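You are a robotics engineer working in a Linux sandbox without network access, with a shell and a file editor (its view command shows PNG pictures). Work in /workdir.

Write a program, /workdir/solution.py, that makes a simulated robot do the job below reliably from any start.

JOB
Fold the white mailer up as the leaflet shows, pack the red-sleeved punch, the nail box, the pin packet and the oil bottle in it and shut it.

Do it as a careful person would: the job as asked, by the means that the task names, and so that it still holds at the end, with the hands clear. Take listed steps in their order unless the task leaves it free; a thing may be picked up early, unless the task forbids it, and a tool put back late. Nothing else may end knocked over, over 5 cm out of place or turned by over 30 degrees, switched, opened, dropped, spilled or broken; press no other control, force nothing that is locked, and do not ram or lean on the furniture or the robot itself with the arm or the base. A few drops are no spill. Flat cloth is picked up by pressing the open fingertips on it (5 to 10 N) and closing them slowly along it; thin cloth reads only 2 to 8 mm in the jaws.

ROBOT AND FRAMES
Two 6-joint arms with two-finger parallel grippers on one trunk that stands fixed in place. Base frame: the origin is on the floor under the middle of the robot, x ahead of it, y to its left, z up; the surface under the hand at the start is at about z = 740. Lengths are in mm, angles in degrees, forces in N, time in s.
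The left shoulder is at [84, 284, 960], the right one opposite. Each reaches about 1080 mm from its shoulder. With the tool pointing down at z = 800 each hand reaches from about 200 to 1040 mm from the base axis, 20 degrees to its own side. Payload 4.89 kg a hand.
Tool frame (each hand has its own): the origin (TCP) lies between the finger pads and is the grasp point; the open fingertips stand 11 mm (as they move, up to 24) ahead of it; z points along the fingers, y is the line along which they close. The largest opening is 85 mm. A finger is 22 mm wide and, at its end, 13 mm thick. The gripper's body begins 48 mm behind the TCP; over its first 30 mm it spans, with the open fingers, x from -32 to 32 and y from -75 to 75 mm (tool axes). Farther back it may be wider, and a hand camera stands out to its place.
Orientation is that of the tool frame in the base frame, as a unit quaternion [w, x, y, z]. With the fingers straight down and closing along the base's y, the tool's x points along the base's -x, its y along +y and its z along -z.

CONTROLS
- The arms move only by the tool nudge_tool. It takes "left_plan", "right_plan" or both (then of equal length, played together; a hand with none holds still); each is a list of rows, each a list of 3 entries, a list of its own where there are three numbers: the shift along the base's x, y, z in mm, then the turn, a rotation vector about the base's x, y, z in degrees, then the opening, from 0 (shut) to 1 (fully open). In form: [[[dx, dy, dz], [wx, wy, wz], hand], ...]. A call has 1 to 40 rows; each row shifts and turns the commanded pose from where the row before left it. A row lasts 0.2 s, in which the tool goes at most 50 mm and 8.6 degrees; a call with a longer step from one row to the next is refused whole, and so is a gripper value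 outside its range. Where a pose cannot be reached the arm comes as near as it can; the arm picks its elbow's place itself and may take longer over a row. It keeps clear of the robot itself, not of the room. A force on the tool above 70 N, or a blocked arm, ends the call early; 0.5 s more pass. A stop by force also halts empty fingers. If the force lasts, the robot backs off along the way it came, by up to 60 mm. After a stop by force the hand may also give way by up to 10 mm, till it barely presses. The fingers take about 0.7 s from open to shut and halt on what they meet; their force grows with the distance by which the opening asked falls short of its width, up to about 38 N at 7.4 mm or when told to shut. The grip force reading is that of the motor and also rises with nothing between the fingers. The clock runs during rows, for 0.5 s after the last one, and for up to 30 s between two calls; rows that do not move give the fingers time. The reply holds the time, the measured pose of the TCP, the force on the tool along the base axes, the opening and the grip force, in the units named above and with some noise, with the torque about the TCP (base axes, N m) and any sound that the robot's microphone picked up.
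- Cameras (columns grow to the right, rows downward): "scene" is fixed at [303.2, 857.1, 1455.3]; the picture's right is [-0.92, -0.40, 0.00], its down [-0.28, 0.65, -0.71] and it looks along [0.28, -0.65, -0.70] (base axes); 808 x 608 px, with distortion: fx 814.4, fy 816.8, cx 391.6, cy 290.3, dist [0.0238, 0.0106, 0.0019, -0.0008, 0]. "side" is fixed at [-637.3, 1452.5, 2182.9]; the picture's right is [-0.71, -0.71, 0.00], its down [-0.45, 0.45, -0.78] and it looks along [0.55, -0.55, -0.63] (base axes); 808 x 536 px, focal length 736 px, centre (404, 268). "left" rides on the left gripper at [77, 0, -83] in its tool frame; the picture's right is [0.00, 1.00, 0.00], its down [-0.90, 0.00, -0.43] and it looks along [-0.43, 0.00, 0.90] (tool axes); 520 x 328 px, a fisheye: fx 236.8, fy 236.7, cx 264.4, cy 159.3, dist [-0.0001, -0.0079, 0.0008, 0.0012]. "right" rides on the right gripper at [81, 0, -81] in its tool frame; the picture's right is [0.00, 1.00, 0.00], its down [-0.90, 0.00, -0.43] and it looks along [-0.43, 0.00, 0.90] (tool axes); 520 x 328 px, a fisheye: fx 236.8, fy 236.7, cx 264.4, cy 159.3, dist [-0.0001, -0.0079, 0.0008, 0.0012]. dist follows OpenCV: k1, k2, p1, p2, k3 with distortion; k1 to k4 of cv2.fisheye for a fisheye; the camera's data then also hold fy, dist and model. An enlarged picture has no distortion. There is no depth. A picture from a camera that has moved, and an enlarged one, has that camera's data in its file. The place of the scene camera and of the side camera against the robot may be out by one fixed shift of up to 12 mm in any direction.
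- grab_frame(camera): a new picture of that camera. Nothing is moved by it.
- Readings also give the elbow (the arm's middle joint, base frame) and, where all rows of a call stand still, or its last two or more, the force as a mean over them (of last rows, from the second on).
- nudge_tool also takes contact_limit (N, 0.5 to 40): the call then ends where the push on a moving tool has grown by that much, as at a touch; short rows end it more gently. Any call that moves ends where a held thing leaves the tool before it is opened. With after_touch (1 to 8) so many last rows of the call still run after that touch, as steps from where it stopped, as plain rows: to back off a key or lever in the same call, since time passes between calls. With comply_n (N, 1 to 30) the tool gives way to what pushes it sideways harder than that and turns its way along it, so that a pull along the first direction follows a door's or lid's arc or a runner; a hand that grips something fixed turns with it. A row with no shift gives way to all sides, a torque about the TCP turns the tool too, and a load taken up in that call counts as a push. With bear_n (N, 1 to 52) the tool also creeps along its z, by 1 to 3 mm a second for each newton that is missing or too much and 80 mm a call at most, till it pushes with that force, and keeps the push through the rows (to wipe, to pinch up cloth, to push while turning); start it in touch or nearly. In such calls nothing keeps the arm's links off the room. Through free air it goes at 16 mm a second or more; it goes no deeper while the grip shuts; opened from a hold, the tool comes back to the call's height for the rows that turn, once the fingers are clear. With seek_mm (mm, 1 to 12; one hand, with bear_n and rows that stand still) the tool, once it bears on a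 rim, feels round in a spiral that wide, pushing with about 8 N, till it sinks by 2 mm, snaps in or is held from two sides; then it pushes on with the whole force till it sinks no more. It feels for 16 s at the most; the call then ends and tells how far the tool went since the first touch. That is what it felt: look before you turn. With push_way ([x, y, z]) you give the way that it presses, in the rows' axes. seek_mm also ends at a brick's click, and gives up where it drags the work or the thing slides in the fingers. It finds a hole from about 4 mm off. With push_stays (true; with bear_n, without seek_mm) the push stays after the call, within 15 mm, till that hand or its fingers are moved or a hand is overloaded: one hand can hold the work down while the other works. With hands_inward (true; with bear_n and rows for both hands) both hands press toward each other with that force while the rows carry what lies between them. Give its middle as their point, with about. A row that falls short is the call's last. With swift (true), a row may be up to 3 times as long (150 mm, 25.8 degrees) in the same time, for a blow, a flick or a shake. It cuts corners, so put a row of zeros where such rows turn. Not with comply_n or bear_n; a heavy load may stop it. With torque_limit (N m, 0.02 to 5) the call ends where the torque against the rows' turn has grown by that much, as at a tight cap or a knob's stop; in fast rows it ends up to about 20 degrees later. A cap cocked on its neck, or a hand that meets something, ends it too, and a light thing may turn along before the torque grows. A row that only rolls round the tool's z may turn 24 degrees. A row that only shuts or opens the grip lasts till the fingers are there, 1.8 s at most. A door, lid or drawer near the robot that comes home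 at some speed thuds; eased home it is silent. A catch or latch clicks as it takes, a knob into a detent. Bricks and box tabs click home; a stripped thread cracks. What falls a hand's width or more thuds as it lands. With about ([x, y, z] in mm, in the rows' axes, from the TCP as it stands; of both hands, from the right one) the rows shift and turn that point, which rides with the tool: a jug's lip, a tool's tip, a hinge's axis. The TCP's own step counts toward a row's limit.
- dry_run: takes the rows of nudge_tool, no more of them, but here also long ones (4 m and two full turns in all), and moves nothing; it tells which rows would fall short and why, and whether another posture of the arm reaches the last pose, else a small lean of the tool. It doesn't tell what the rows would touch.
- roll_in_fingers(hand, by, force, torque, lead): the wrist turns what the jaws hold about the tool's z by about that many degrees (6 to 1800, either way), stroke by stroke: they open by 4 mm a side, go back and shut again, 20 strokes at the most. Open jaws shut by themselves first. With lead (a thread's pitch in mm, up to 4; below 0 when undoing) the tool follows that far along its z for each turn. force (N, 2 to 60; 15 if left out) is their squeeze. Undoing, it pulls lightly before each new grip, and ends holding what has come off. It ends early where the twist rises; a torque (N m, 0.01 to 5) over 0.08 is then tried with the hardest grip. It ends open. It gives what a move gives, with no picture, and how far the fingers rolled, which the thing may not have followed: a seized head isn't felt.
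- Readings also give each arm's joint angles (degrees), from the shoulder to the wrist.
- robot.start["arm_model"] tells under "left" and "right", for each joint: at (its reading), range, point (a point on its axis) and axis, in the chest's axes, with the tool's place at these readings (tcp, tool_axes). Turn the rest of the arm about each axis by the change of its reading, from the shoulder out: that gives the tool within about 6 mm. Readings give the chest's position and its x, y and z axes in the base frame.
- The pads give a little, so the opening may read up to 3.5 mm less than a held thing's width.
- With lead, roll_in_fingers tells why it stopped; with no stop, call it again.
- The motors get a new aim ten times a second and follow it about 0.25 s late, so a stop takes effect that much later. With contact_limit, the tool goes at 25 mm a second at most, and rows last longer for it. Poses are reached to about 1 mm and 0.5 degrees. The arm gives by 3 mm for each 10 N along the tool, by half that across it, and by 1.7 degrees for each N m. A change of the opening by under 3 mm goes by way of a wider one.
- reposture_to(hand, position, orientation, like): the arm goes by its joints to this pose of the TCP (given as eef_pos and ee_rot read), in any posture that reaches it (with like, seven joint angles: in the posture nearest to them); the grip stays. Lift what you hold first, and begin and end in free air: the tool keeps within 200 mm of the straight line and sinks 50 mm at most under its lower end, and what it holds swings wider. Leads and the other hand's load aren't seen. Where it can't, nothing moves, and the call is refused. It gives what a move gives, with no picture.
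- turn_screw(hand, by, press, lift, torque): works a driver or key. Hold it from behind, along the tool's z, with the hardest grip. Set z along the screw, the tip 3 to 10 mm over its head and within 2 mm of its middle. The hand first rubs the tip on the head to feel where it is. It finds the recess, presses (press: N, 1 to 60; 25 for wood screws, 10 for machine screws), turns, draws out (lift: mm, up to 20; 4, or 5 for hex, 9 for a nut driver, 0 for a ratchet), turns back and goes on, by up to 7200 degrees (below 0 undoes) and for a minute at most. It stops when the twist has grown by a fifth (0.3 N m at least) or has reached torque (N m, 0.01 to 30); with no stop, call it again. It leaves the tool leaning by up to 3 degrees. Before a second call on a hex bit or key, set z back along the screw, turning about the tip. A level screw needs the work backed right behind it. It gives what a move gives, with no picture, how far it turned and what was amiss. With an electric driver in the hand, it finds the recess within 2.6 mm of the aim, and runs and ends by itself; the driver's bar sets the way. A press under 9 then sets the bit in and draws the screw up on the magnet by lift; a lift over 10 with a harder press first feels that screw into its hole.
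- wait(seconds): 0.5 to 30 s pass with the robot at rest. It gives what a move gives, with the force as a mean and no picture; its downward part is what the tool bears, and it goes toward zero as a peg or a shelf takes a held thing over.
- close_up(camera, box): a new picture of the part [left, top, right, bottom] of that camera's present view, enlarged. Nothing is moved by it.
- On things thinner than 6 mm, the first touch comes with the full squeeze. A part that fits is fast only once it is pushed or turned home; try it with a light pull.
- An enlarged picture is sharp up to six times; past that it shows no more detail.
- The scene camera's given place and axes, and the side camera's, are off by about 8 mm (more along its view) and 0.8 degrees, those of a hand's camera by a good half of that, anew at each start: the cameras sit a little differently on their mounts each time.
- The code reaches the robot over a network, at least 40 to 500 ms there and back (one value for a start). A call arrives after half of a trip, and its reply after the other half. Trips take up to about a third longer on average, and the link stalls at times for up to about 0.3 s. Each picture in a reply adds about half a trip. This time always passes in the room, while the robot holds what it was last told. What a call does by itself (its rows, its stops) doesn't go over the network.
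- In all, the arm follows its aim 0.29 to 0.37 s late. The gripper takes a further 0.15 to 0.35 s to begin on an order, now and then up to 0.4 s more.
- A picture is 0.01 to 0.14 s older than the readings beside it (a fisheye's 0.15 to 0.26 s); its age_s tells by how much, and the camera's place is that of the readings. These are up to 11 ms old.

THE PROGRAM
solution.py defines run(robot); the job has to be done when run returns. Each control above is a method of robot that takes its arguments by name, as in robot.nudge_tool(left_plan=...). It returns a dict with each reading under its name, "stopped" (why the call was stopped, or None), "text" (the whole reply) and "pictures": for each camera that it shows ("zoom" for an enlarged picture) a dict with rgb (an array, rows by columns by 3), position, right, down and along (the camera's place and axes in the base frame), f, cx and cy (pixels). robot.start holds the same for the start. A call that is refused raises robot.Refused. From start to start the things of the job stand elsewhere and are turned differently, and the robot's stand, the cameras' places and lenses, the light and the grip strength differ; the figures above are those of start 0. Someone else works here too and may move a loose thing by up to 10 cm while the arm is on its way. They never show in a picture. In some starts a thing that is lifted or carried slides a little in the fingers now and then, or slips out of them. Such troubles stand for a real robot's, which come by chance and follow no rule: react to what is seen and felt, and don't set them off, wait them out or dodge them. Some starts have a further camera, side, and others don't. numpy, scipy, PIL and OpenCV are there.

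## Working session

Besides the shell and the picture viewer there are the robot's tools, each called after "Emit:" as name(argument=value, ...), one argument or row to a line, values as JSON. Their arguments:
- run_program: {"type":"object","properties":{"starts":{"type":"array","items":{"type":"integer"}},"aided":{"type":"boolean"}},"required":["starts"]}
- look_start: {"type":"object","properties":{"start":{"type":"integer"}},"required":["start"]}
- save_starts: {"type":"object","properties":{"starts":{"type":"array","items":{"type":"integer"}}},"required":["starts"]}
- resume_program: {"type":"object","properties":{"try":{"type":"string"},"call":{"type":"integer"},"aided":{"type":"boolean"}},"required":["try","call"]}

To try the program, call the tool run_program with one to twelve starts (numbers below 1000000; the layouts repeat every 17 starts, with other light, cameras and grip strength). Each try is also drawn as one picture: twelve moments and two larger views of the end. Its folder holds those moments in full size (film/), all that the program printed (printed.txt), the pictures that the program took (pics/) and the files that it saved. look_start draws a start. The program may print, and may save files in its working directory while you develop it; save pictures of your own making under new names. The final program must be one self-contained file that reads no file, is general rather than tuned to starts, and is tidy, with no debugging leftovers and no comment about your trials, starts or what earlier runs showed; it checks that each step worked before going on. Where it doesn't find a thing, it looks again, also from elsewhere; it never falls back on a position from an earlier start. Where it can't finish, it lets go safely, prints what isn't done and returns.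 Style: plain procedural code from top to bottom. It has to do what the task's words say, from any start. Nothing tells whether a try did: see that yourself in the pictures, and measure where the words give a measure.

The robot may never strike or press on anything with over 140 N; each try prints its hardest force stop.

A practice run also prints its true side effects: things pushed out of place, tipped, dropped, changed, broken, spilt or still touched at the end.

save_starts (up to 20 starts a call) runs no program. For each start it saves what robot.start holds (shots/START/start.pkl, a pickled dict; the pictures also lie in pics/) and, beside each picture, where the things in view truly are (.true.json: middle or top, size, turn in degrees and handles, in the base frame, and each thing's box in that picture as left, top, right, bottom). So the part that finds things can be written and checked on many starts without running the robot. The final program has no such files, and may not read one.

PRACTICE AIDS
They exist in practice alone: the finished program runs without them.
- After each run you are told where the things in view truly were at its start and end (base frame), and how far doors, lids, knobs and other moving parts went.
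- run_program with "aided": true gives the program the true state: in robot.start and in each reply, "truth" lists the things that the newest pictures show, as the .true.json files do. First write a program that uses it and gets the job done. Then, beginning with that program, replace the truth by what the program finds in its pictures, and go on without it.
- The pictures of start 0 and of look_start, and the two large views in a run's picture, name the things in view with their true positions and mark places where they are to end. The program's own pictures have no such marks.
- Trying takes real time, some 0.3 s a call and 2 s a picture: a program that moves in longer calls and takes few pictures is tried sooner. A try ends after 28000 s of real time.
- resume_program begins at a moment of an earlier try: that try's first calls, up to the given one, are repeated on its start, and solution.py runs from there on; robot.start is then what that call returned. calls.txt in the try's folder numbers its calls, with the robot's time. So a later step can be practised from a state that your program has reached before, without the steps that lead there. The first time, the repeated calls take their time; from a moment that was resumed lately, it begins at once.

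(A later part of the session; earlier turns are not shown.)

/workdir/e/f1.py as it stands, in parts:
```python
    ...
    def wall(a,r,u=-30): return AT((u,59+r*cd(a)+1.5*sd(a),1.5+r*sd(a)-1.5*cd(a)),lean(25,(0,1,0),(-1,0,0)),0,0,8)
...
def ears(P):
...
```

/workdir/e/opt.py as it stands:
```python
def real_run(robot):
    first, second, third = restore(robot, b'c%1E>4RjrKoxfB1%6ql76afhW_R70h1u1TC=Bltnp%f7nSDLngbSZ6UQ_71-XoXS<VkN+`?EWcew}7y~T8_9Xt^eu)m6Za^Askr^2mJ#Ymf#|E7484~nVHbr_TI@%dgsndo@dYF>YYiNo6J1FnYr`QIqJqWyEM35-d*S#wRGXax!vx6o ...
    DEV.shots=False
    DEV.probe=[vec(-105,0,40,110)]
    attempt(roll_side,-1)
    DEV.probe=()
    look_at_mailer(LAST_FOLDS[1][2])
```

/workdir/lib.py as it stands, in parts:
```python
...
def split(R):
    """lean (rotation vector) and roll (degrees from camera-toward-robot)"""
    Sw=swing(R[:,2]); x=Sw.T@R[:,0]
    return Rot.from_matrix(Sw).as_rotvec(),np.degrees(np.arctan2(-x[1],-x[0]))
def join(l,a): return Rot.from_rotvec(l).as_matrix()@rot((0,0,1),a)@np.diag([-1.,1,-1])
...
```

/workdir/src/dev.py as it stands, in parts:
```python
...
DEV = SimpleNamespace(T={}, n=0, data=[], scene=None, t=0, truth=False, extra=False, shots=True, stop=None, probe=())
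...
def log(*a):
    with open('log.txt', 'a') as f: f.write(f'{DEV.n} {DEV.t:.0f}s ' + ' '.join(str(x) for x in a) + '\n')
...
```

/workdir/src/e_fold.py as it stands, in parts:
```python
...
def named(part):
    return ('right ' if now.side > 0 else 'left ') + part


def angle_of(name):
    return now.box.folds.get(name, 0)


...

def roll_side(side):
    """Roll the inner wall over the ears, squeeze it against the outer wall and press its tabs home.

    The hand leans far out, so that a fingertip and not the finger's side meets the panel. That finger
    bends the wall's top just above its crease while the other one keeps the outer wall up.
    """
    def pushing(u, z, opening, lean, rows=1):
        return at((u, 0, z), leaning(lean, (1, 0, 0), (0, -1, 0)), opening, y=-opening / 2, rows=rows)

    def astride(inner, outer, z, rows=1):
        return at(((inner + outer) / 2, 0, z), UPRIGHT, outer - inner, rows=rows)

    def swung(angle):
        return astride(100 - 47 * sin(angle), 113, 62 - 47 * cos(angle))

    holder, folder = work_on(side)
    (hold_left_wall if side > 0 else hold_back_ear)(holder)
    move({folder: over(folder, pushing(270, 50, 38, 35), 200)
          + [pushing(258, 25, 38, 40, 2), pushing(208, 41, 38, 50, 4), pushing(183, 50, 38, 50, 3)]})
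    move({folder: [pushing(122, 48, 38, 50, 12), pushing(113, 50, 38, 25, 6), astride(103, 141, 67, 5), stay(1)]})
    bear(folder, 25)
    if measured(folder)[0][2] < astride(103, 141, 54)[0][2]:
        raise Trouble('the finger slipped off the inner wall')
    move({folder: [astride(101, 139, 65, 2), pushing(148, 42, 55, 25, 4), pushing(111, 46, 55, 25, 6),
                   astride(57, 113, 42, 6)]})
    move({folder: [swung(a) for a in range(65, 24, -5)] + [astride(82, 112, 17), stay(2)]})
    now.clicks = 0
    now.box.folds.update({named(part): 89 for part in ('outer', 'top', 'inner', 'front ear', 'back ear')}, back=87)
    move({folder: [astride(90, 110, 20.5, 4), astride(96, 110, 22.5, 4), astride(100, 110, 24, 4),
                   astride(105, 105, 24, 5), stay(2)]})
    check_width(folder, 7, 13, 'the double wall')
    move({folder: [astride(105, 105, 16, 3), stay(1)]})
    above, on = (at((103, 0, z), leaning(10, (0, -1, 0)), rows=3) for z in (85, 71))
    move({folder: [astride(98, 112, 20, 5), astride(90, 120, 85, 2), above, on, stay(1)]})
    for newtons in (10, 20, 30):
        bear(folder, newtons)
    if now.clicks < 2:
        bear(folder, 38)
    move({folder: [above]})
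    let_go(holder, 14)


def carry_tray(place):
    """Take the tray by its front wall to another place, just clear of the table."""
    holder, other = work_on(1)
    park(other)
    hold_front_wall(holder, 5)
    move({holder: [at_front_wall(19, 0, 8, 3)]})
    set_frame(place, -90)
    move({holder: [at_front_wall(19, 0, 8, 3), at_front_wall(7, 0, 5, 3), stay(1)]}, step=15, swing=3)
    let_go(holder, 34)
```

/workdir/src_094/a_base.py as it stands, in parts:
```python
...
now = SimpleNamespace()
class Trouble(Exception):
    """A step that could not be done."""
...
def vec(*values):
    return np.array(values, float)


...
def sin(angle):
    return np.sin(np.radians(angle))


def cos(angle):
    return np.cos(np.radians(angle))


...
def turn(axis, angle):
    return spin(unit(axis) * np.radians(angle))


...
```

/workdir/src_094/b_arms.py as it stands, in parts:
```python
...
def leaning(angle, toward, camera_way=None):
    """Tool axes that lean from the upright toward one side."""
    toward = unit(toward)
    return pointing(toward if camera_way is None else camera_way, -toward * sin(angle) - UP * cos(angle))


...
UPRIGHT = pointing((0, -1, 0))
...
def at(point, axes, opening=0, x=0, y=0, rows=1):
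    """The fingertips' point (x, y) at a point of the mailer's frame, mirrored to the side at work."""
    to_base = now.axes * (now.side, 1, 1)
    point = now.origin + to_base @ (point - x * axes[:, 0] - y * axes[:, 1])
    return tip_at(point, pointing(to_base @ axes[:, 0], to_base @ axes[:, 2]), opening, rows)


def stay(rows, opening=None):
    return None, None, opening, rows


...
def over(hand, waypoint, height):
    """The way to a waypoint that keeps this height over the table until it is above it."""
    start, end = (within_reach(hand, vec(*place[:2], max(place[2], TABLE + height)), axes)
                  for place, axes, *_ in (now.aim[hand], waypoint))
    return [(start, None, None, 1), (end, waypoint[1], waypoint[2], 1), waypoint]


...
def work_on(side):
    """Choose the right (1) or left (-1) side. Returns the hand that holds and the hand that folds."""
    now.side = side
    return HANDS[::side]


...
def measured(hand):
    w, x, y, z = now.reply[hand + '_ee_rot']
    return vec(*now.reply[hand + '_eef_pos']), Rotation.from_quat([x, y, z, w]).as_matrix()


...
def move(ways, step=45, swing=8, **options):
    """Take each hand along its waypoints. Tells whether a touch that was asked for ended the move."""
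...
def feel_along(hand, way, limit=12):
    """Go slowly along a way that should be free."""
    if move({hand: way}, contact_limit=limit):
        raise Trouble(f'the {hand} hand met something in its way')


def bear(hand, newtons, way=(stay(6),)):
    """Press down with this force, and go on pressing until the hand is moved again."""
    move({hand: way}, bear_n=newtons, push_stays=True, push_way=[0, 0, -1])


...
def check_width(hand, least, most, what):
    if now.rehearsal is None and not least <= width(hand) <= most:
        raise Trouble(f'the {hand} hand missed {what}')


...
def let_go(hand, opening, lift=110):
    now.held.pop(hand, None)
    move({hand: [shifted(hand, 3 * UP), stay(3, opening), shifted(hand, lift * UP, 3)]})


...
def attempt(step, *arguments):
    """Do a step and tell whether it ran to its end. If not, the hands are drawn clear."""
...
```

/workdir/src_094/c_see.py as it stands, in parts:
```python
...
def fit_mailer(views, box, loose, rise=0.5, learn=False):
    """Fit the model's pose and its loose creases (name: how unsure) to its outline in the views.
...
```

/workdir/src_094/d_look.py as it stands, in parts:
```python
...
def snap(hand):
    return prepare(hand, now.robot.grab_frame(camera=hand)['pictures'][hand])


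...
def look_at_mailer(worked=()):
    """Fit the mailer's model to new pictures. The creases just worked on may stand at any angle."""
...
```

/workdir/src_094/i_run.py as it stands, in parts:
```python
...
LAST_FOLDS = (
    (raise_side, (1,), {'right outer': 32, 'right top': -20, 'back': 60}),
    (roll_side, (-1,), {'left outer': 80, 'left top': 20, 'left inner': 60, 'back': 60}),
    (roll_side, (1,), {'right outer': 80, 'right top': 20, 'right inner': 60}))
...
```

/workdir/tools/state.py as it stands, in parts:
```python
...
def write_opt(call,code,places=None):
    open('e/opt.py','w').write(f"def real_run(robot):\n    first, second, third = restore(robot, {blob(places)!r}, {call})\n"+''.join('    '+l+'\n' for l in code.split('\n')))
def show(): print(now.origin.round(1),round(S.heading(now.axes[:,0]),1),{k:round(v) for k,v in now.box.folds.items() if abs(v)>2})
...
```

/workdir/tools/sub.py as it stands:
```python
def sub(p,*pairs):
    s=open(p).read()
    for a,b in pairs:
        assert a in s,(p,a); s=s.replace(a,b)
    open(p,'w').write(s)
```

```bash
cd /workdir && cat > /tmp/e1.py <<'EOF'
import sys; exec(open('tools/sub.py').read())
s=open('src/e_fold.py').read()
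a=s.index('def roll_side(side):'); b=s.index('def carry_tray(place):')
new='''def pushing(u, z, opening, lean, rows=1):
    """The tip of the outer finger at this place, with the hand leaning outward."""
    return at((u, 0, z), leaning(lean, (1, 0, 0), (0, -1, 0)), opening, y=-opening / 2, rows=rows)


def astride(inner, outer, z, rows=1):
    """The upright fingers with their pads at these places on either side of a double wall."""
    return at(((inner + outer) / 2, 0, z), UPRIGHT, outer - inner, rows=rows)


def bend_inner_wall(hand):
    """Bend a straight side panel over the ears.

    The hand leans far out, so that a fingertip and not the finger's side meets the panel. That finger
    bends the wall's top just above its crease while the other one keeps the outer wall up.
    """
    move({hand: over(hand, pushing(270, 50, 38, 35), 200)
          + [pushing(258, 25, 38, 40, 2), pushing(208, 41, 38, 50, 4), pushing(183, 50, 38, 50, 3)]})
    move({hand: [pushing(122, 48, 38, 50, 12), pushing(113, 50, 38, 25, 6), astride(103, 141, 67, 5), stay(1)]})
    bear(hand, 25)
    if measured(hand)[0][2] < astride(103, 141, 54)[0][2]:
        raise Trouble('the finger slipped off the inner wall')
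    move({hand: [astride(101, 139, 65, 2), pushing(148, 42, 55, 25, 4), pushing(111, 46, 55, 25, 6),
                 astride(57, 113, 42, 6)]})
    move({hand: [astride(100 - 47 * sin(a), 113, 62 - 47 * cos(a)) for a in range(65, 24, -5)]
          + [astride(82, 112, 17), stay(2)]})


def regain_inner_wall(hand):
    """Push a wall that has sprung open up again from below, and bring its bent panel down near the crease."""
    move({hand: over(hand, pushing(215, 40, 60, 45), 200)
          + [pushing(185, 22, 60, 45, 3), pushing(150, 26, 60, 45, 4), pushing(122, 40, 50, 45, 6),
             pushing(109, 46, 34, 48, 5), stay(2)]})
    move({hand: [pushing(110, 46, 34, 25, 4), astride(78, 112, 42, 5), astride(82, 112, 17, 6), stay(2)]})


def roll_side(side):
    """Roll the inner wall over the ears, squeeze it against the outer wall and press its tabs home."""
    holder, folder = work_on(side)
    (hold_left_wall if side > 0 else hold_back_ear)(holder)
    (bend_inner_wall if angle_of(named('inner')) < 30 else regain_inner_wall)(folder)
    now.clicks = 0
    now.box.folds.update({named(part): 89 for part in ('outer', 'top', 'inner', 'front ear', 'back ear')}, back=87)
    move({folder: [astride(90, 110, 20.5, 4), astride(96, 110, 22.5, 4), astride(100, 110, 24, 4),
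                   astride(105, 105, 24, 5), stay(2)]})
    check_width(folder, 7, 13, 'the double wall')
    move({folder: [astride(105, 105, 16, 3), stay(1), astride(98, 112, 20), stay(6)]})
    above, on = (at((103, 0, z), leaning(10, (0, -1, 0)), rows=3) for z in (85, 71))
    move({folder: [astride(92, 118, 20), stay(4), astride(90, 120, 85, 3), above, on, stay(1)]})
    for newtons in (10, 20, 30):
        bear(folder, newtons)
    if now.clicks < 2:
        bear(folder, 38)
    move({folder: [above]})
    let_go(holder, 14)


'''
open('src/e_fold.py','w').write(s[:a]+new+s[b:])
head=open('e/opt0.py').read().split('\n')[:2]
code='''DEV.shots=False
holder, folder = work_on(-1)
def at_ear(u, v, z, opening=0, tipped=0, rows=1):
    tip = turn((1, 0, 0), tipped)
    return at(vec(u, 59, 0) + tip @ (0, v - 59, z), tip @ leaning(5, (0, -1, 0)), opening, rows=rows)
hand = holder
move({hand: over(hand, at_ear(-111, 15, 90, 32), 160)})
feel_along(hand, [at_ear(-111, 30, 34, 32)])
move({hand: [at_ear(-105.5, 30, 32, rows=6), stay(3)]})
for tip in (0, 3, 6, 9, 12):
    move({hand: [at_ear(-105.5, 30, 32, 0, tip, 5), stay(2)]})
    v = snap(folder)
    out = []
    for prior in (77, 82, 86):
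        box = SimpleNamespace(origin=now.origin, axes=now.axes, folds=dict(now.box.folds, back=prior))
        r = fit_mailer([v], box, {'back': 8, 'lid': 2})
        out.append(f"{box.folds['back']:.1f}/{box.folds['lid']:.1f} [{r[0]:.2f} {r[1]:.1f}]")
    log('tip', tip, DEV.T['back wall']['now'], DEV.T['lid']['now'], *out)
move({hand: [at_ear(-105.5, 30, 32, 0, 0, 5), stay(2)]})
let_go(hand, 14)
look_at_mailer()
attempt(roll_side,-1)
look_at_mailer(LAST_FOLDS[1][2])
attempt(roll_side,1)
look_at_mailer(LAST_FOLDS[2][2])'''
open('e/opt.py','w').write('\n'.join(head)+'\n'+''.join('    '+l+'\n' for l in code.split('\n')))
EOF
python3 /tmp/e1.py; ./mk2 src/dev.py e/opt.py
```

```text
1950 solution.py
```

Emit:
resume_program(
  try="094_start79",
  call=160,
  aided=true,
)

```text
start 79: the program ran to its end; ended at 700 s after 60 calls; force stops 0; side effects: none; picture: runs/111_start79/film.png
truly, at the start (base frame, mm): white mailer middle [475.0, -44.0, 741.0], turned -97.0 degrees; red-sleeved punch middle [605.0, -391.0, 762.0], turned -13.0 degrees; white mailer inside top [479.0, -44.0, 743.0], turned -97.0 degrees; nail box middle [427.0, 222.0, 751.0], turned -10.0 degrees; pin packet middle [646.0, 170.0, 749.0], turned -161.0 degrees; oil bottle middle [475.0, 308.0, 749.0], turned 102.0 degrees; white mailer right back ear middle [546.0, -185.0, 741.0], turned to 0.0 degrees (shut 90.0, open 0.0); white mailer right outer wall middle [458.0, -182.0, 741.0], turned to -0.0 degrees (shut 90.0, open 0.0); white mailer right wall top middle [454.0, -215.0, 741.0], turned to 0.0 degrees (shut 90.0, open 0.0); white mailer right inner wall middle [450.0, -248.0, 741.0], turned to 0.0 degrees (shut 90.0, open 0.0); white mailer right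 lid wing middle [637.0, -184.0, 741.0], turned to 0.0 degrees (shut 90.0, open 0.0); white mailer back wall middle [564.0, -55.0, 741.0], turned to -0.0 degrees (shut 90.0, open 0.0); leaflet middle [830.0, 364.0, 873.0], turned -89.0 degrees; white mailer right front ear middle [371.0, -163.0, 742.0], turned to -0.0 degrees (shut 90.0, open 0.0); white mailer lid middle [651.0, -65.0, 741.0], turned to -0.0 degrees (shut 90.0, open 0.0); white mailer left inner wall middle [500.0, 161.0, 741.0], turned to 0.0 degrees (shut 90.0, open 0.0)
truly, at the end (base frame, mm): white mailer middle [513.0, 41.0, 741.0], turned -93.0 degrees; red-sleeved punch middle [605.0, -391.0, 762.0], turned -13.0 degrees; white mailer inside top [517.0, 40.0, 743.0], turned -93.0 degrees; nail box middle [610.0, 298.0, 751.0], turned 90.0 degrees; pin packet middle [686.0, 375.0, 749.0], turned -180.0 degrees; oil bottle middle [439.0, 334.0, 749.0], turned -120.0 degrees; white mailer right lid wing middle [573.0, -83.0, 861.0], turned to 0.1 degrees (shut 90.0, open 0.0); white mailer left lid wing middle [587.0, 156.0, 861.0], turned to -0.1 degrees (shut 90.0, open 0.0); white mailer tuck flap middle [585.0, 37.0, 944.0], turned to 1.0 degrees (shut 90.0, open 0.0); white mailer right wall top middle [507.0, -65.0, 802.0], turned to 93.6 degrees (shut 90.0, open 0.0); white mailer left wall top middle [519.0, 146.0, 802.0], turned to 92.0 degrees (shut 90.0, open 0.0); white mailer left front ear middle [484.0, 147.0, 773.0], turned to 89.5 degrees (shut 90.0, open 0.0); white mailer lid middle [580.0, 37.0, 860.0], turned to 0.2 degrees (shut 90.0, open 0.0); white mailer right front ear middle [472.0, -62.0, 773.0], turned to 89.5 degrees (shut 90.0, open 0.0); white mailer right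 outer wall middle [507.0, -68.0, 772.0], turned to 89.5 degrees (shut 90.0, open 0.0); white mailer left outer wall middle [519.0, 149.0, 772.0], turned to 89.5 degrees (shut 90.0, open 0.0)
truly, parts that move: white mailer right back ear turns from 90 (shut) to 0 (open) degrees: 0 at the start, 0 to 0 on the way, 0 at the end; white mailer right outer wall turns from 90 (shut) to 0 (open) degrees: -0 at the start, -0 to -0 on the way, -0 at the end; white mailer right wall top turns from 90 (shut) to 0 (open) degrees: 0 at the start, 0 to 0 on the way, 0 at the end; white mailer right inner wall turns from 90 (shut) to 0 (open) degrees: 0 at the start, 0 to 0 on the way, 0 at the end; white mailer right lid wing turns from 90 (shut) to 0 (open) degrees: 0 at the start, 0 to 0 on the way, 0 at the end; white mailer back wall turns from 90 (shut) to 0 (open) degrees: -0 at the start, -0 to -0 on the way, -0 at the end; white mailer right front ear turns from 90 (shut) to 0 (open) degrees: -0 at the start, -0 to -0 on the way, -0 at the end; white mailer lid turns from 90 (shut) to 0 (open) degrees: -0 at the start, -0 to -0 on the way, -0 at the end
```

```bash
cd /workdir && ./tr 111 178 260 220 | grep -v "hold_\|feel" | sed -E 's/<attempt[^ ]* / /; s/ [lr](fe|be)[0-9]+//g'; cat runs/111*/log.txt
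```

```text
185 bend_inner_wall:1016<roll_side:1040 |L -171,1,65 w38.1 F-1,-1,-0 |r 105,25,26 w2.7 F1,-2,8 M0,1,2 y-93 t0 lo63 ro40
186 bend_inner_wall:1018<roll_side:1040 |L -124,2,70 w38.1 F0,0,3 |r 105,25,26 w3.1 F2,0,6 M0,1,1 y-93 t0 lo82 lt78 li8 ro40
187 bear:270<bend_inner_wall:1019<roll_side:1040 |L -120,1,62 w39.9 F6,-4,22 |r 105,25,26 w2.6 F2,0,9 M0,1,1 y-93 t0 lo80 lt91 li12 ro40
188 bend_inner_wall:1022<roll_side:1040 |L -87,-1,39 w56.0 F0,0,2 |r 104,25,26 w2.6 F2,0,7 M-1,1,1 y-93 t0 lo90 lt95 li24 ro40
189 bend_inner_wall:1024<roll_side:1040 |L -96,0,15 w30.4 F2,0,1 |r 104,25,26 w2.6 F1,-2,7 M-1,1,2 y-93 t0 lo90 lt97 li59 ro40
190 roll_side:1043 |L -105,-1,23 w9.1 F2,1,2 |r 105,25,25 w2.6 F1,0,7 M0,1,2 y-92 t0 lo90 lt81 li100 ro40
191 roll_side:1046 |L -106,-2,18 w14.2 F1,0,-0 |r 105,25,25 w2.6 F0,1,9 M0,1,2 y-92 t0 lo90 lt81 li98 ro40
192 roll_side:1048 |L -104,0,68 w0.4 F-1,1,-0 |r 105,25,25 w2.6 F1,1,9 M0,1,2 y-92 t0 lo90 lt81 li98 ro40
193 bear:270<roll_side:1050 |L -103,0,65 w0.4 F0,-1,10 |r 105,25,25 w2.6 F0,1,9 M0,1,1 y-92 t0 lo90 lt81 li98 ro40
194 bear:270<roll_side:1050 |L -102,0,65 w0.4 F1,-4,19 |r 105,25,25 w2.6 F0,1,9 M0,1,1 y-92 t0 lo90 lt90 li89 ro40
195 bear:270<roll_side:1050 |L -102,1,65 w0.4 F1,-6,31 |r 105,25,25 w2.6 F1,0,8 M0,1,1 y-92 t0 lo90 lt92 li87 ro40
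196 roll_side:1053 |L -105,-1,82 w0.4 F1,0,0 |r 105,25,25 w2.6 F0,2,7 M0,1,2 y-92 t0 lo90 lt92 li87 ro40
197 let_go:294<roll_side:1054 |l -104,-1,82 w0.4 F0,1,0 |R 106,25,132 w14.1 F-1,1,-1 M-1,1,1 y-93 t0 lo90 lt92 li87
205 bend_inner_wall:1016<roll_side:1040 |l -105,0,19 w9.1 F-1,-4,19 |R 170,0,65 w37.6 F1,0,0 M0,-1,2 y-93 t0 lo90 lt92 li88 ro63
206 bend_inner_wall:1018<roll_side:1040 |l -105,0,19 w9.1 F-2,-3,18 |R 122,1,68 w38.1 F0,-2,3 M0,-1,1 y-93 t0 lo90 lt92 li88 ro83 rt78 ri8
207 bear:270<bend_inner_wall:1019<roll_side:1040 |l -106,0,19 w9.1 F1,-1,21 |R 119,1,62 w39.7 F-6,-5,21 M0,0,1 y-93 t0 lo90 lt92 li88 ro82 rt92 ri11
208 bend_inner_wall:1022<roll_side:1040 |l -105,0,18 w9.1 F1,-2,20 |R 88,0,38 w55.8 F0,0,3 M0,0,1 y-93 t0 lo90 lt93 li88 ro90 rt98 ri23
209 bend_inner_wall:1024<roll_side:1040 |l -105,0,18 w9.1 F1,-1,18 |R 97,0,15 w30.2 F-4,0,3 M0,0,1 y-93 t0 lo90 lt93 li88 ro90 rt98 ri61
210 roll_side:1043 |l -105,0,18 w9.1 F1,-2,19 |R 106,-1,18 w9.4 F-4,1,0 M1,0,2 y-93 t0 lo90 lt93 li88 ro90 rt81 ri100
211 roll_side:1046 |l -104,1,18 w9.1 F0,-2,18 |R 107,-2,15 w14.4 F0,0,-0 M1,0,2 y-93 t0 lo90 lt93 li88 ro90 rt82 ri98
212 roll_side:1048 |l -104,1,18 w9.1 F1,-1,18 |R 105,0,68 w0.3 F0,0,0 M1,0,2 y-93 t0 lo90 lt93 li88 ro90 rt82 ri98
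213 bear:270<roll_side:1050 |l -104,1,18 w9.1 F0,-2,21 |R 103,0,65 w0.3 F0,-3,11 M1,0,1 y-93 t0 lo90 lt93 li88 ro90 rt84 ri95
214 bear:270<roll_side:1050 |l -104,1,18 w9.1 F0,-2,21 |R 104,1,65 w0.3 F0,-4,19 M1,0,1 y-93 t0 lo90 lt93 li88 ro90 rt93 ri87
215 bear:270<roll_side:1050 |l -104,1,18 w9.1 F0,0,20 |R 104,1,65 w0.3 F1,-4,30 M1,0,1 y-93 t0 lo90 lt93 li88 ro90 rt94 ri86
216 roll_side:1053 |l -104,1,18 w9.1 F0,-2,19 |R 104,-3,81 w0.3 F0,0,0 M1,0,2 y-93 t0 lo90 lt93 li88 ro90 rt94 ri86
217 let_go:294<roll_side:1054 |L -108,-1,118 w13.6 F-1,0,0 |r 104,-3,81 w0.3 F0,0,0 M0,0,1 y-93 t0 lo90 lt92 li87 ro90 rt94 ri86
166 553s tip 0 75.4 0.2 76.6/-0.2 [0.86 0.9] 76.6/-0.2 [0.86 0.9] 76.7/-0.2 [0.86 0.9]
168 556s tip 3 77.8 0.2 78.9/0.3 [0.83 0.9] 79.0/0.2 [0.83 0.9] 79.0/0.2 [0.83 0.9]
170 559s tip 6 81.2 0.2 82.2/0.3 [0.91 0.9] 82.2/0.3 [0.91 0.9] 82.3/0.2 [0.91 0.9]
172 562s tip 9 84.0 0.2 84.9/0.5 [0.87 0.9] 84.9/0.4 [0.87 0.9] 84.9/0.4 [0.87 0.9]
174 565s tip 12 87.1 0.2 87.9/0.8 [0.84 1.0] 87.9/0.7 [0.85 1.0] 88.0/0.7 [0.84 1.0]
179 574s look at 512,40 -92.2 err -1.0,-1.1,-0.1 -0.2  [0.86 0.9] [0.86 0.9] [0.86 0.9] [0.83 0.9] [0.83 0.9] [0.83 0.9] [0.91 0.9] [0.91 0.9] [0.91 0.9] [0.87 0.9] [0.87 0.9] [0.87 0.9] [0.84 1.0] [0.85 1.0] [0.84 1.0] [0.90 0.7]
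190 616s    * roll_side:1043<attempt:319<real_run:1947  heard: click, click
200 637s look at 513,41 -92.9 err 0.2,-0.0,-0.5 0.1 ba=87/85 lo=90/90 lt=89/92 li=89/87 [0.92 0.7]
210 678s    * roll_side:1043<attempt:319<real_run:1949  heard: click, click
220 699s look at 513,39 -93.3 err 1.7,-0.3,-0.4 -0.3 ro=91/90 rt=88/94 ri=89/86 [0.89 0.7]
```

```bash
cd /workdir; ls; wc -l src/*; cat mk2
```

```text
__pycache__
data.pkl
e
lg
lib.py
log.txt
mk
mk2
pics
runs
shots
sm
solution.py
src
src_073
src_085
src_086
src_087
src_090
src_091
src_094
start0
states.pkl
tools
tr
v
   73 src/a_base.py
  253 src/b_arms.py
  366 src/c_see.py
   95 src/d_look.py
  144 src/dev.py
  280 src/e_fold.py
  124 src/f_pack.py
   97 src/g_shut.py
  389 src/h_plan.py
  102 src/i_run.py
 1923 total
#!/bin/bash
cd /workdir; cat src/[a-i]_*.py "$@" > solution.py; python3 -m py_compile solution.py; wc -l solution.py
```

```bash
cd /workdir; cat src/e_fold.py
```

```text
# ---------------------------------------------------------------- folding the tray
# Card springs back, so each crease is bent well past its place and held there for a while.

def named(part):
    return ('right ' if now.side > 0 else 'left ') + part


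def angle_of(name):
    return now.box.folds.get(name, 0)


def on_wall(angle, radius, face=-CARD / 2):
    """How far out from its crease and how high a point on a wall's outer face is."""
    return radius * cos(angle) - face * sin(angle), CARD / 2 + radius * sin(angle) + face * cos(angle)


def at_slots(height, opening=26, rows=1, u=101, front_up=0):
    """The fingertips' lower corners over the two slots of one side, at this height."""
    axes = turn((1, 0, 0), -front_up) @ leaning(45, (-1, 0, 0), (1, 0, 0))
    return at((u, 0, height), axes, opening, x=-11, rows=rows)


def pinch_slots(hand):
    """Let the fingertips' corners drop into the two slots of one side and grip the card between them."""
    move({hand: over(hand, at_slots(24, 48, u=103), 160)})
    press_at(hand, at_slots(7, 48, u=103), 5)
    bear(hand, 5, [shifted(hand, -6 * now.side * now.axes[:, 0], 4), shifted(hand, 0, 4), stay(8, 26), stay(4)])
    check_hold(hand, 33, 41, 'the slots')


def under_front(angle):
    axes, (out, z) = leaning(35, (0, -1, 0)), on_wall(angle, 60)
    overlap = axes[:, 2] if angle < 55 else vec(0, cos(angle), -sin(angle))
    return at(vec(85, -59 - out, z) + 10 * overlap, axes, x=-11)


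def under_lid(angle, away=0):
    point = vec(72, 59 + 195 * cos(angle) + 8 * sin(angle), 195 * sin(angle) - 14 * cos(angle))
    return at(point + (away, 0, 0), leaning(48, flat(22), UP), x=11)


def start_walls():
    """Lift the blank, put the other hand's fingers under a wall, lay the blank down and raise that wall."""
    holder, folder = work_on(1)
    axes = leaning(35, (0, -1, 0))
    pinch_slots(holder)
    if angle_of('front') < 15:
        move({holder: [at_slots(8, rows=4), at_slots(45, rows=8)]})
        move({folder: over(folder, at((85, -150, 25), axes, x=-11), 160) + [under_front(24)]})
        move({holder: [at_slots(28, rows=3, front_up=3), at_slots(11, rows=4, front_up=5.5),
                       at_slots(3, rows=4, front_up=1), stay(1)]})
        bear(holder, 15)
        move({folder: [under_front(a) for a in range(28, 73, 4)] + [stay(2)]
              + [under_front(a) for a in range(64, 23, -8)]
              + [at((85, -135, 35), axes, x=-11), at((100, -130, 110), leaning(15, (0, -1, 0)), x=-11)]})
        now.box.folds['front'] = 31
    if angle_of('back') < 15:
        move({holder: [at_slots(8, rows=4), at_slots(55, rows=9)]})
        move({folder: [at((230, -100, 130), UPRIGHT, x=-11), at((200, 235, 130), leaning(48, flat(22), UP), x=11),
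                       under_lid(10, 60), under_lid(10)]})
        move({holder: [at_slots(14, rows=6, front_up=-3), at_slots(3, rows=3), stay(1)]})
        bear(holder, 15)
        move({folder: [under_lid(a) for a in range(14, 83, 4)] + [stay(3)] + [under_lid(a) for a in range(70, 25, -6)]
              + [under_lid(25, 70), under_lid(25, 110), at((260, 130, 170), leaning(20, flat(22), UP))]})
        now.box.folds['back'] = 31
    let_go(holder, 48, 60)


def stand_back_wall(folder):
    """Raise the back wall by the lid, then bend it on by pressing on the wall itself."""
    def on_lid(angle, radius, lean=0):
        out, z = on_wall(angle, radius)
        return at((70, 59 + out, z), leaning(lean, flat(22), (-1, 0, 0)), y=-8)

    def on_back(angle, radius, u=-30):
        out, z = on_wall(angle, radius)
        return at((u, 59 + out, z), leaning(25, (0, 1, 0), (-1, 0, 0)), y=8)

    low = min(25, angle_of('back') - 5)
    move({folder: over(folder, under_lid(low, 110), 200) + [under_lid(low, 70), under_lid(low)]
          + [under_lid(a) for a in range(25, 91, 5)]
          + [on_lid(a, 195, 1.2 * max(0, 130 - a)) for a in range(95, 136, 5)]})
    move({folder: [on_back(133, 190, 60), on_back(131, 60), on_back(140, 50), on_back(147, 50), stay(30),
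                   on_back(131, 60), on_back(125, 190, 60)] + [on_lid(a, 200) for a in range(120, 89, -10)]
          + [on_lid(70, 220), on_lid(80, 290), at((70, 90, 315), pointing((-1, 0, 0)))]}, step=25)
    now.box.folds['back'] = 85


def stand_front_wall(folder):
    """Bend the front wall over the floor with the side of the shut fingers."""
    def on_front(angle):
        out, z = on_wall(angle, 60 if angle < 90 else 48)
        return at((-70, -59 - out, z - 12 * (angle < 90)), UPRIGHT, x=-11)

    move({folder: [at((0, -140, 300), UPRIGHT, x=-11), at((-70, -140, 20), UPRIGHT, x=-11)]
          + [on_front(a) for a in range(25, 151, 5)] + [stay(34)] + [on_front(a) for a in range(143, 59, -10)]
          + [at((0, -100, 150), UPRIGHT, x=-11)]})
    now.box.folds['front'] = 84


def stand_walls():
    """Hold the blank down by its left panel and bend the back and the front wall until they stay up."""
    holder, folder = work_on(1)
    axes = leaning(12, (-1, 0, 0))
    move({holder: over(holder, at((-205, 0, 24), axes, FULL, x=11), 190)})
    press_at(holder, at((-205, 0, 7), axes, FULL, x=11), 30)
    if angle_of('back') < 70:
        stand_back_wall(folder)
    if angle_of('front') < 70:
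        stand_front_wall(folder)
    let_go(holder, FULL)


def at_front_wall(z, opening=0, out=0, rows=1):
    """The fingers astride the front wall, which leans out by this angle."""
    lean = turn((1, 0, 0), out)
    return at(vec(-50, -59, 0) + lean @ (0, 0, z), lean @ leaning(8, (-1, 0, 0)), opening, x=11, rows=rows)


def hold_front_wall(hand, out):
    """Grip the front wall, leaning out by this angle, and press the tray on the table."""
    move({hand: over(hand, at_front_wall(80, 40, 4), 160)})
    feel_along(hand, [at_front_wall(45, 40, 4)])
    move({hand: [at_front_wall(30, 40, 4), at_front_wall(10, 14, out, 4), at_front_wall(7, 0, out, 4), stay(1)]})
    bear(hand, 20)
    check_hold(hand, 1.5, 6, 'the front wall')


def fold_ears(side):
    """Sweep the two ears of one side round with the shut fingers."""
    def behind_front_ear(angle, z=24):
        radius, corner = 45 if angle <= 90 else 38, 11 * np.clip((90 - angle) / 10, -1, 1) + 8 * (80 < angle < 100)
        return at(vec(117.8, -59 - corner, z) + radius * flat(angle) + 1.5 * flat(angle - 90), UPRIGHT)

    def behind_back_ear(angle):
        radius, corner = 46 if angle <= 90 else 38, 11 * np.clip((90 - angle) / 10, -1, 1) + 8 * (80 < angle < 100)
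        facing = min(angle + 15, 90)
        point = vec(104.8, 61.5, 24) + radius * flat(-angle) + 1.5 * flat(90 - angle)
        return at(point + 13 * flat(90 - facing) - corner * flat(-facing), leaning(30 - facing / 9, flat(-facing)))

    holder, folder = work_on(side)
    hold_front_wall(holder, 0)
    move({folder: over(folder, behind_front_ear(-20, 90), 160) + [behind_front_ear(a) for a in range(-20, 141, 10)]
          + [behind_front_ear(148), stay(25)] + [behind_front_ear(a) for a in range(140, 59, -20)]
          + [behind_front_ear(50, 110)]})
    now.box.folds[named('front ear')] = 72
    outward = leaning(30, (1, 0, 0))
    move({folder: [at((215, 0, 110), leaning(20, (1, 0, 0))), at((215, 95, 60), outward), at((155, 95, 24), outward)]
          + [behind_back_ear(a) for a in range(0, 151, 10)] + [stay(25)]
          + [behind_back_ear(a) for a in range(140, 59, -20)]
          + [at((175, 15, 40), leaning(20, (0, -1, 0))), at((200, 0, 130), UPRIGHT)]})
    now.box.folds[named('back ear')] = 72
    let_go(holder, 30)


def raise_side(side):
    """Tip the tray up, put the fingers under the side panel, set the tray down and bend the outer wall up.

    The front wall is held leaning out: that lifts its ear, which would else jam against the rising wall.
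    """
    def under(u, z, lean=55, rows=1):
        return at((u, -15, z), leaning(lean, (1, 0, 0), (-1, 0, 1)), x=11, rows=rows)

    def on_arc(angle):
        out, z = on_wall(angle, np.interp(angle, (48, 68), (105, 78)))
        return under(108.3 + out, z, np.interp(angle, (60, 90), (55, 40)))

    holder, folder = work_on(side)
    hold_front_wall(holder, 10)
    place, axes, _ = now.aim[holder]
    place = place + 5 * UP
    move({holder: [(place + 24 * UP, turn(now.axes[:, 1], -7 * side) @ axes, None, 5)],
          folder: over(folder, under(255, 50), 130) + [under(255, 22, rows=3)]})
    move({folder: [under(210, 22, rows=2)]})
    move({holder: [(place, axes, None, 6), stay(1)]})
    bear(holder, 20)
    move({folder: [on_arc(a) for a in range(15, 91, 3)]
          + [stay(8), under(160, 75, 40), under(240, 85, 30), at((245, -15, 110), pointing((-1, -1, 0)))]})
    move({holder: [at_front_wall(7, 0, -1, 5), stay(1)]})
    now.box.folds.update({named('outer'): 40, named('front ear'): 86, named('back ear'): 80})
    let_go(holder, 34)


def hold_left_wall(hand):
    """Grip the finished double wall on the left and press the tray on the table."""
    def at_wall(v, z, opening=0, rows=1):
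        return at((-105, v, z), leaning(10, (0, -1, 0)), opening, rows=rows)

    move({hand: over(hand, at_wall(-15, 85, 34), 160)})
    feel_along(hand, [at_wall(-8, 50, 34)])
    move({hand: [at_wall(0, 20, 34, 2), at_wall(0, 20, rows=4), stay(2)]})
    check_hold(hand, 7, 13, 'the left wall')
    bear(hand, 20)


def hold_back_ear(hand):
    """Grip the far side's back ear and tip it down until the back wall is almost upright.

    If that wall leans out, its ear props up the double wall's top; if it leans in, its own edge does.
    """
    def at_ear(u, v, z, opening=0, tipped=0, rows=1):
        tip = turn((1, 0, 0), tipped)
        return at(vec(u, 59, 0) + tip @ (0, v - 59, z), tip @ leaning(5, (0, -1, 0)), opening, rows=rows)

    move({hand: over(hand, at_ear(-111, 15, 90, 32), 160)})
    feel_along(hand, [at_ear(-111, 30, 34, 32)])
    move({hand: [at_ear(-105.5, 30, 32, rows=6), stay(3)]})
    check_hold(hand, 1.5, 6, 'the back ear')
    move({hand: [at_ear(-105.5, 30, 32, 0, 86 - angle_of('back'), 5)]})
    bear(hand, 8)


def pushing(u, z, opening, lean, rows=1):
    """The tip of the outer finger at this place, with the hand leaning outward."""
    return at((u, 0, z), leaning(lean, (1, 0, 0), (0, -1, 0)), opening, y=-opening / 2, rows=rows)


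def astride(inner, outer, z, rows=1):
    """The upright fingers with their pads at these places on either side of a double wall."""
    return at(((inner + outer) / 2, 0, z), UPRIGHT, outer - inner, rows=rows)


def bend_inner_wall(hand):
    """Bend a straight side panel over the ears.

    The hand leans far out, so that a fingertip and not the finger's side meets the panel. That finger
    bends the wall's top just above its crease while the other one keeps the outer wall up.
    """
    move({hand: over(hand, pushing(270, 50, 38, 35), 200)
          + [pushing(258, 25, 38, 40, 2), pushing(208, 41, 38, 50, 4), pushing(183, 50, 38, 50, 3)]})
    move({hand: [pushing(122, 48, 38, 50, 12), pushing(113, 50, 38, 25, 6), astride(103, 141, 67, 5), stay(1)]})
    bear(hand, 25)
    if measured(hand)[0][2] < astride(103, 141, 54)[0][2]:
        raise Trouble('the finger slipped off the inner wall')
    move({hand: [astride(101, 139, 65, 2), pushing(148, 42, 55, 25, 4), pushing(111, 46, 55, 25, 6),
                 astride(57, 113, 42, 6)]})
    move({hand: [astride(100 - 47 * sin(a), 113, 62 - 47 * cos(a)) for a in range(65, 24, -5)]
          + [astride(82, 112, 17), stay(2)]})


def regain_inner_wall(hand):
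    """Push a wall that has sprung open up again from below, and bring its bent panel down near the crease."""
    move({hand: over(hand, pushing(215, 40, 60, 45), 200)
          + [pushing(185, 22, 60, 45, 3), pushing(150, 26, 60, 45, 4), pushing(122, 40, 50, 45, 6),
             pushing(109, 46, 34, 48, 5), stay(2)]})
    move({hand: [pushing(110, 46, 34, 25, 4), astride(78, 112, 42, 5), astride(82, 112, 17, 6), stay(2)]})


def roll_side(side):
    """Roll the inner wall over the ears, squeeze it against the outer wall and press its tabs home."""
    holder, folder = work_on(side)
    (hold_left_wall if side > 0 else hold_back_ear)(holder)
    (bend_inner_wall if angle_of(named('inner')) < 30 else regain_inner_wall)(folder)
    now.clicks = 0
    now.box.folds.update({named(part): 89 for part in ('outer', 'top', 'inner', 'front ear', 'back ear')}, back=87)
    move({folder: [astride(90, 110, 20.5, 4), astride(96, 110, 22.5, 4), astride(100, 110, 24, 4),
                   astride(105, 105, 24, 5), stay(2)]})
    check_width(folder, 7, 13, 'the double wall')
    move({folder: [astride(105, 105, 16, 3), stay(1), astride(98, 112, 20), stay(6)]})
    above, on = (at((103, 0, z), leaning(10, (0, -1, 0)), rows=3) for z in (85, 71))
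    move({folder: [astride(92, 118, 20), stay(4), astride(90, 120, 85, 3), above, on, stay(1)]})
    for newtons in (10, 20, 30):
        bear(folder, newtons)
    if now.clicks < 2:
        bear(folder, 38)
    move({folder: [above]})
    let_go(holder, 14)


def carry_tray(place):
    """Take the tray by its front wall to another place, just clear of the table."""
    holder, other = work_on(1)
    park(other)
    hold_front_wall(holder, 5)
    move({holder: [at_front_wall(19, 0, 8, 3)]})
    set_frame(place, -90)
    move({holder: [at_front_wall(19, 0, 8, 3), at_front_wall(7, 0, 5, 3), stay(1)]}, step=15, swing=3)
    let_go(holder, 34)
```

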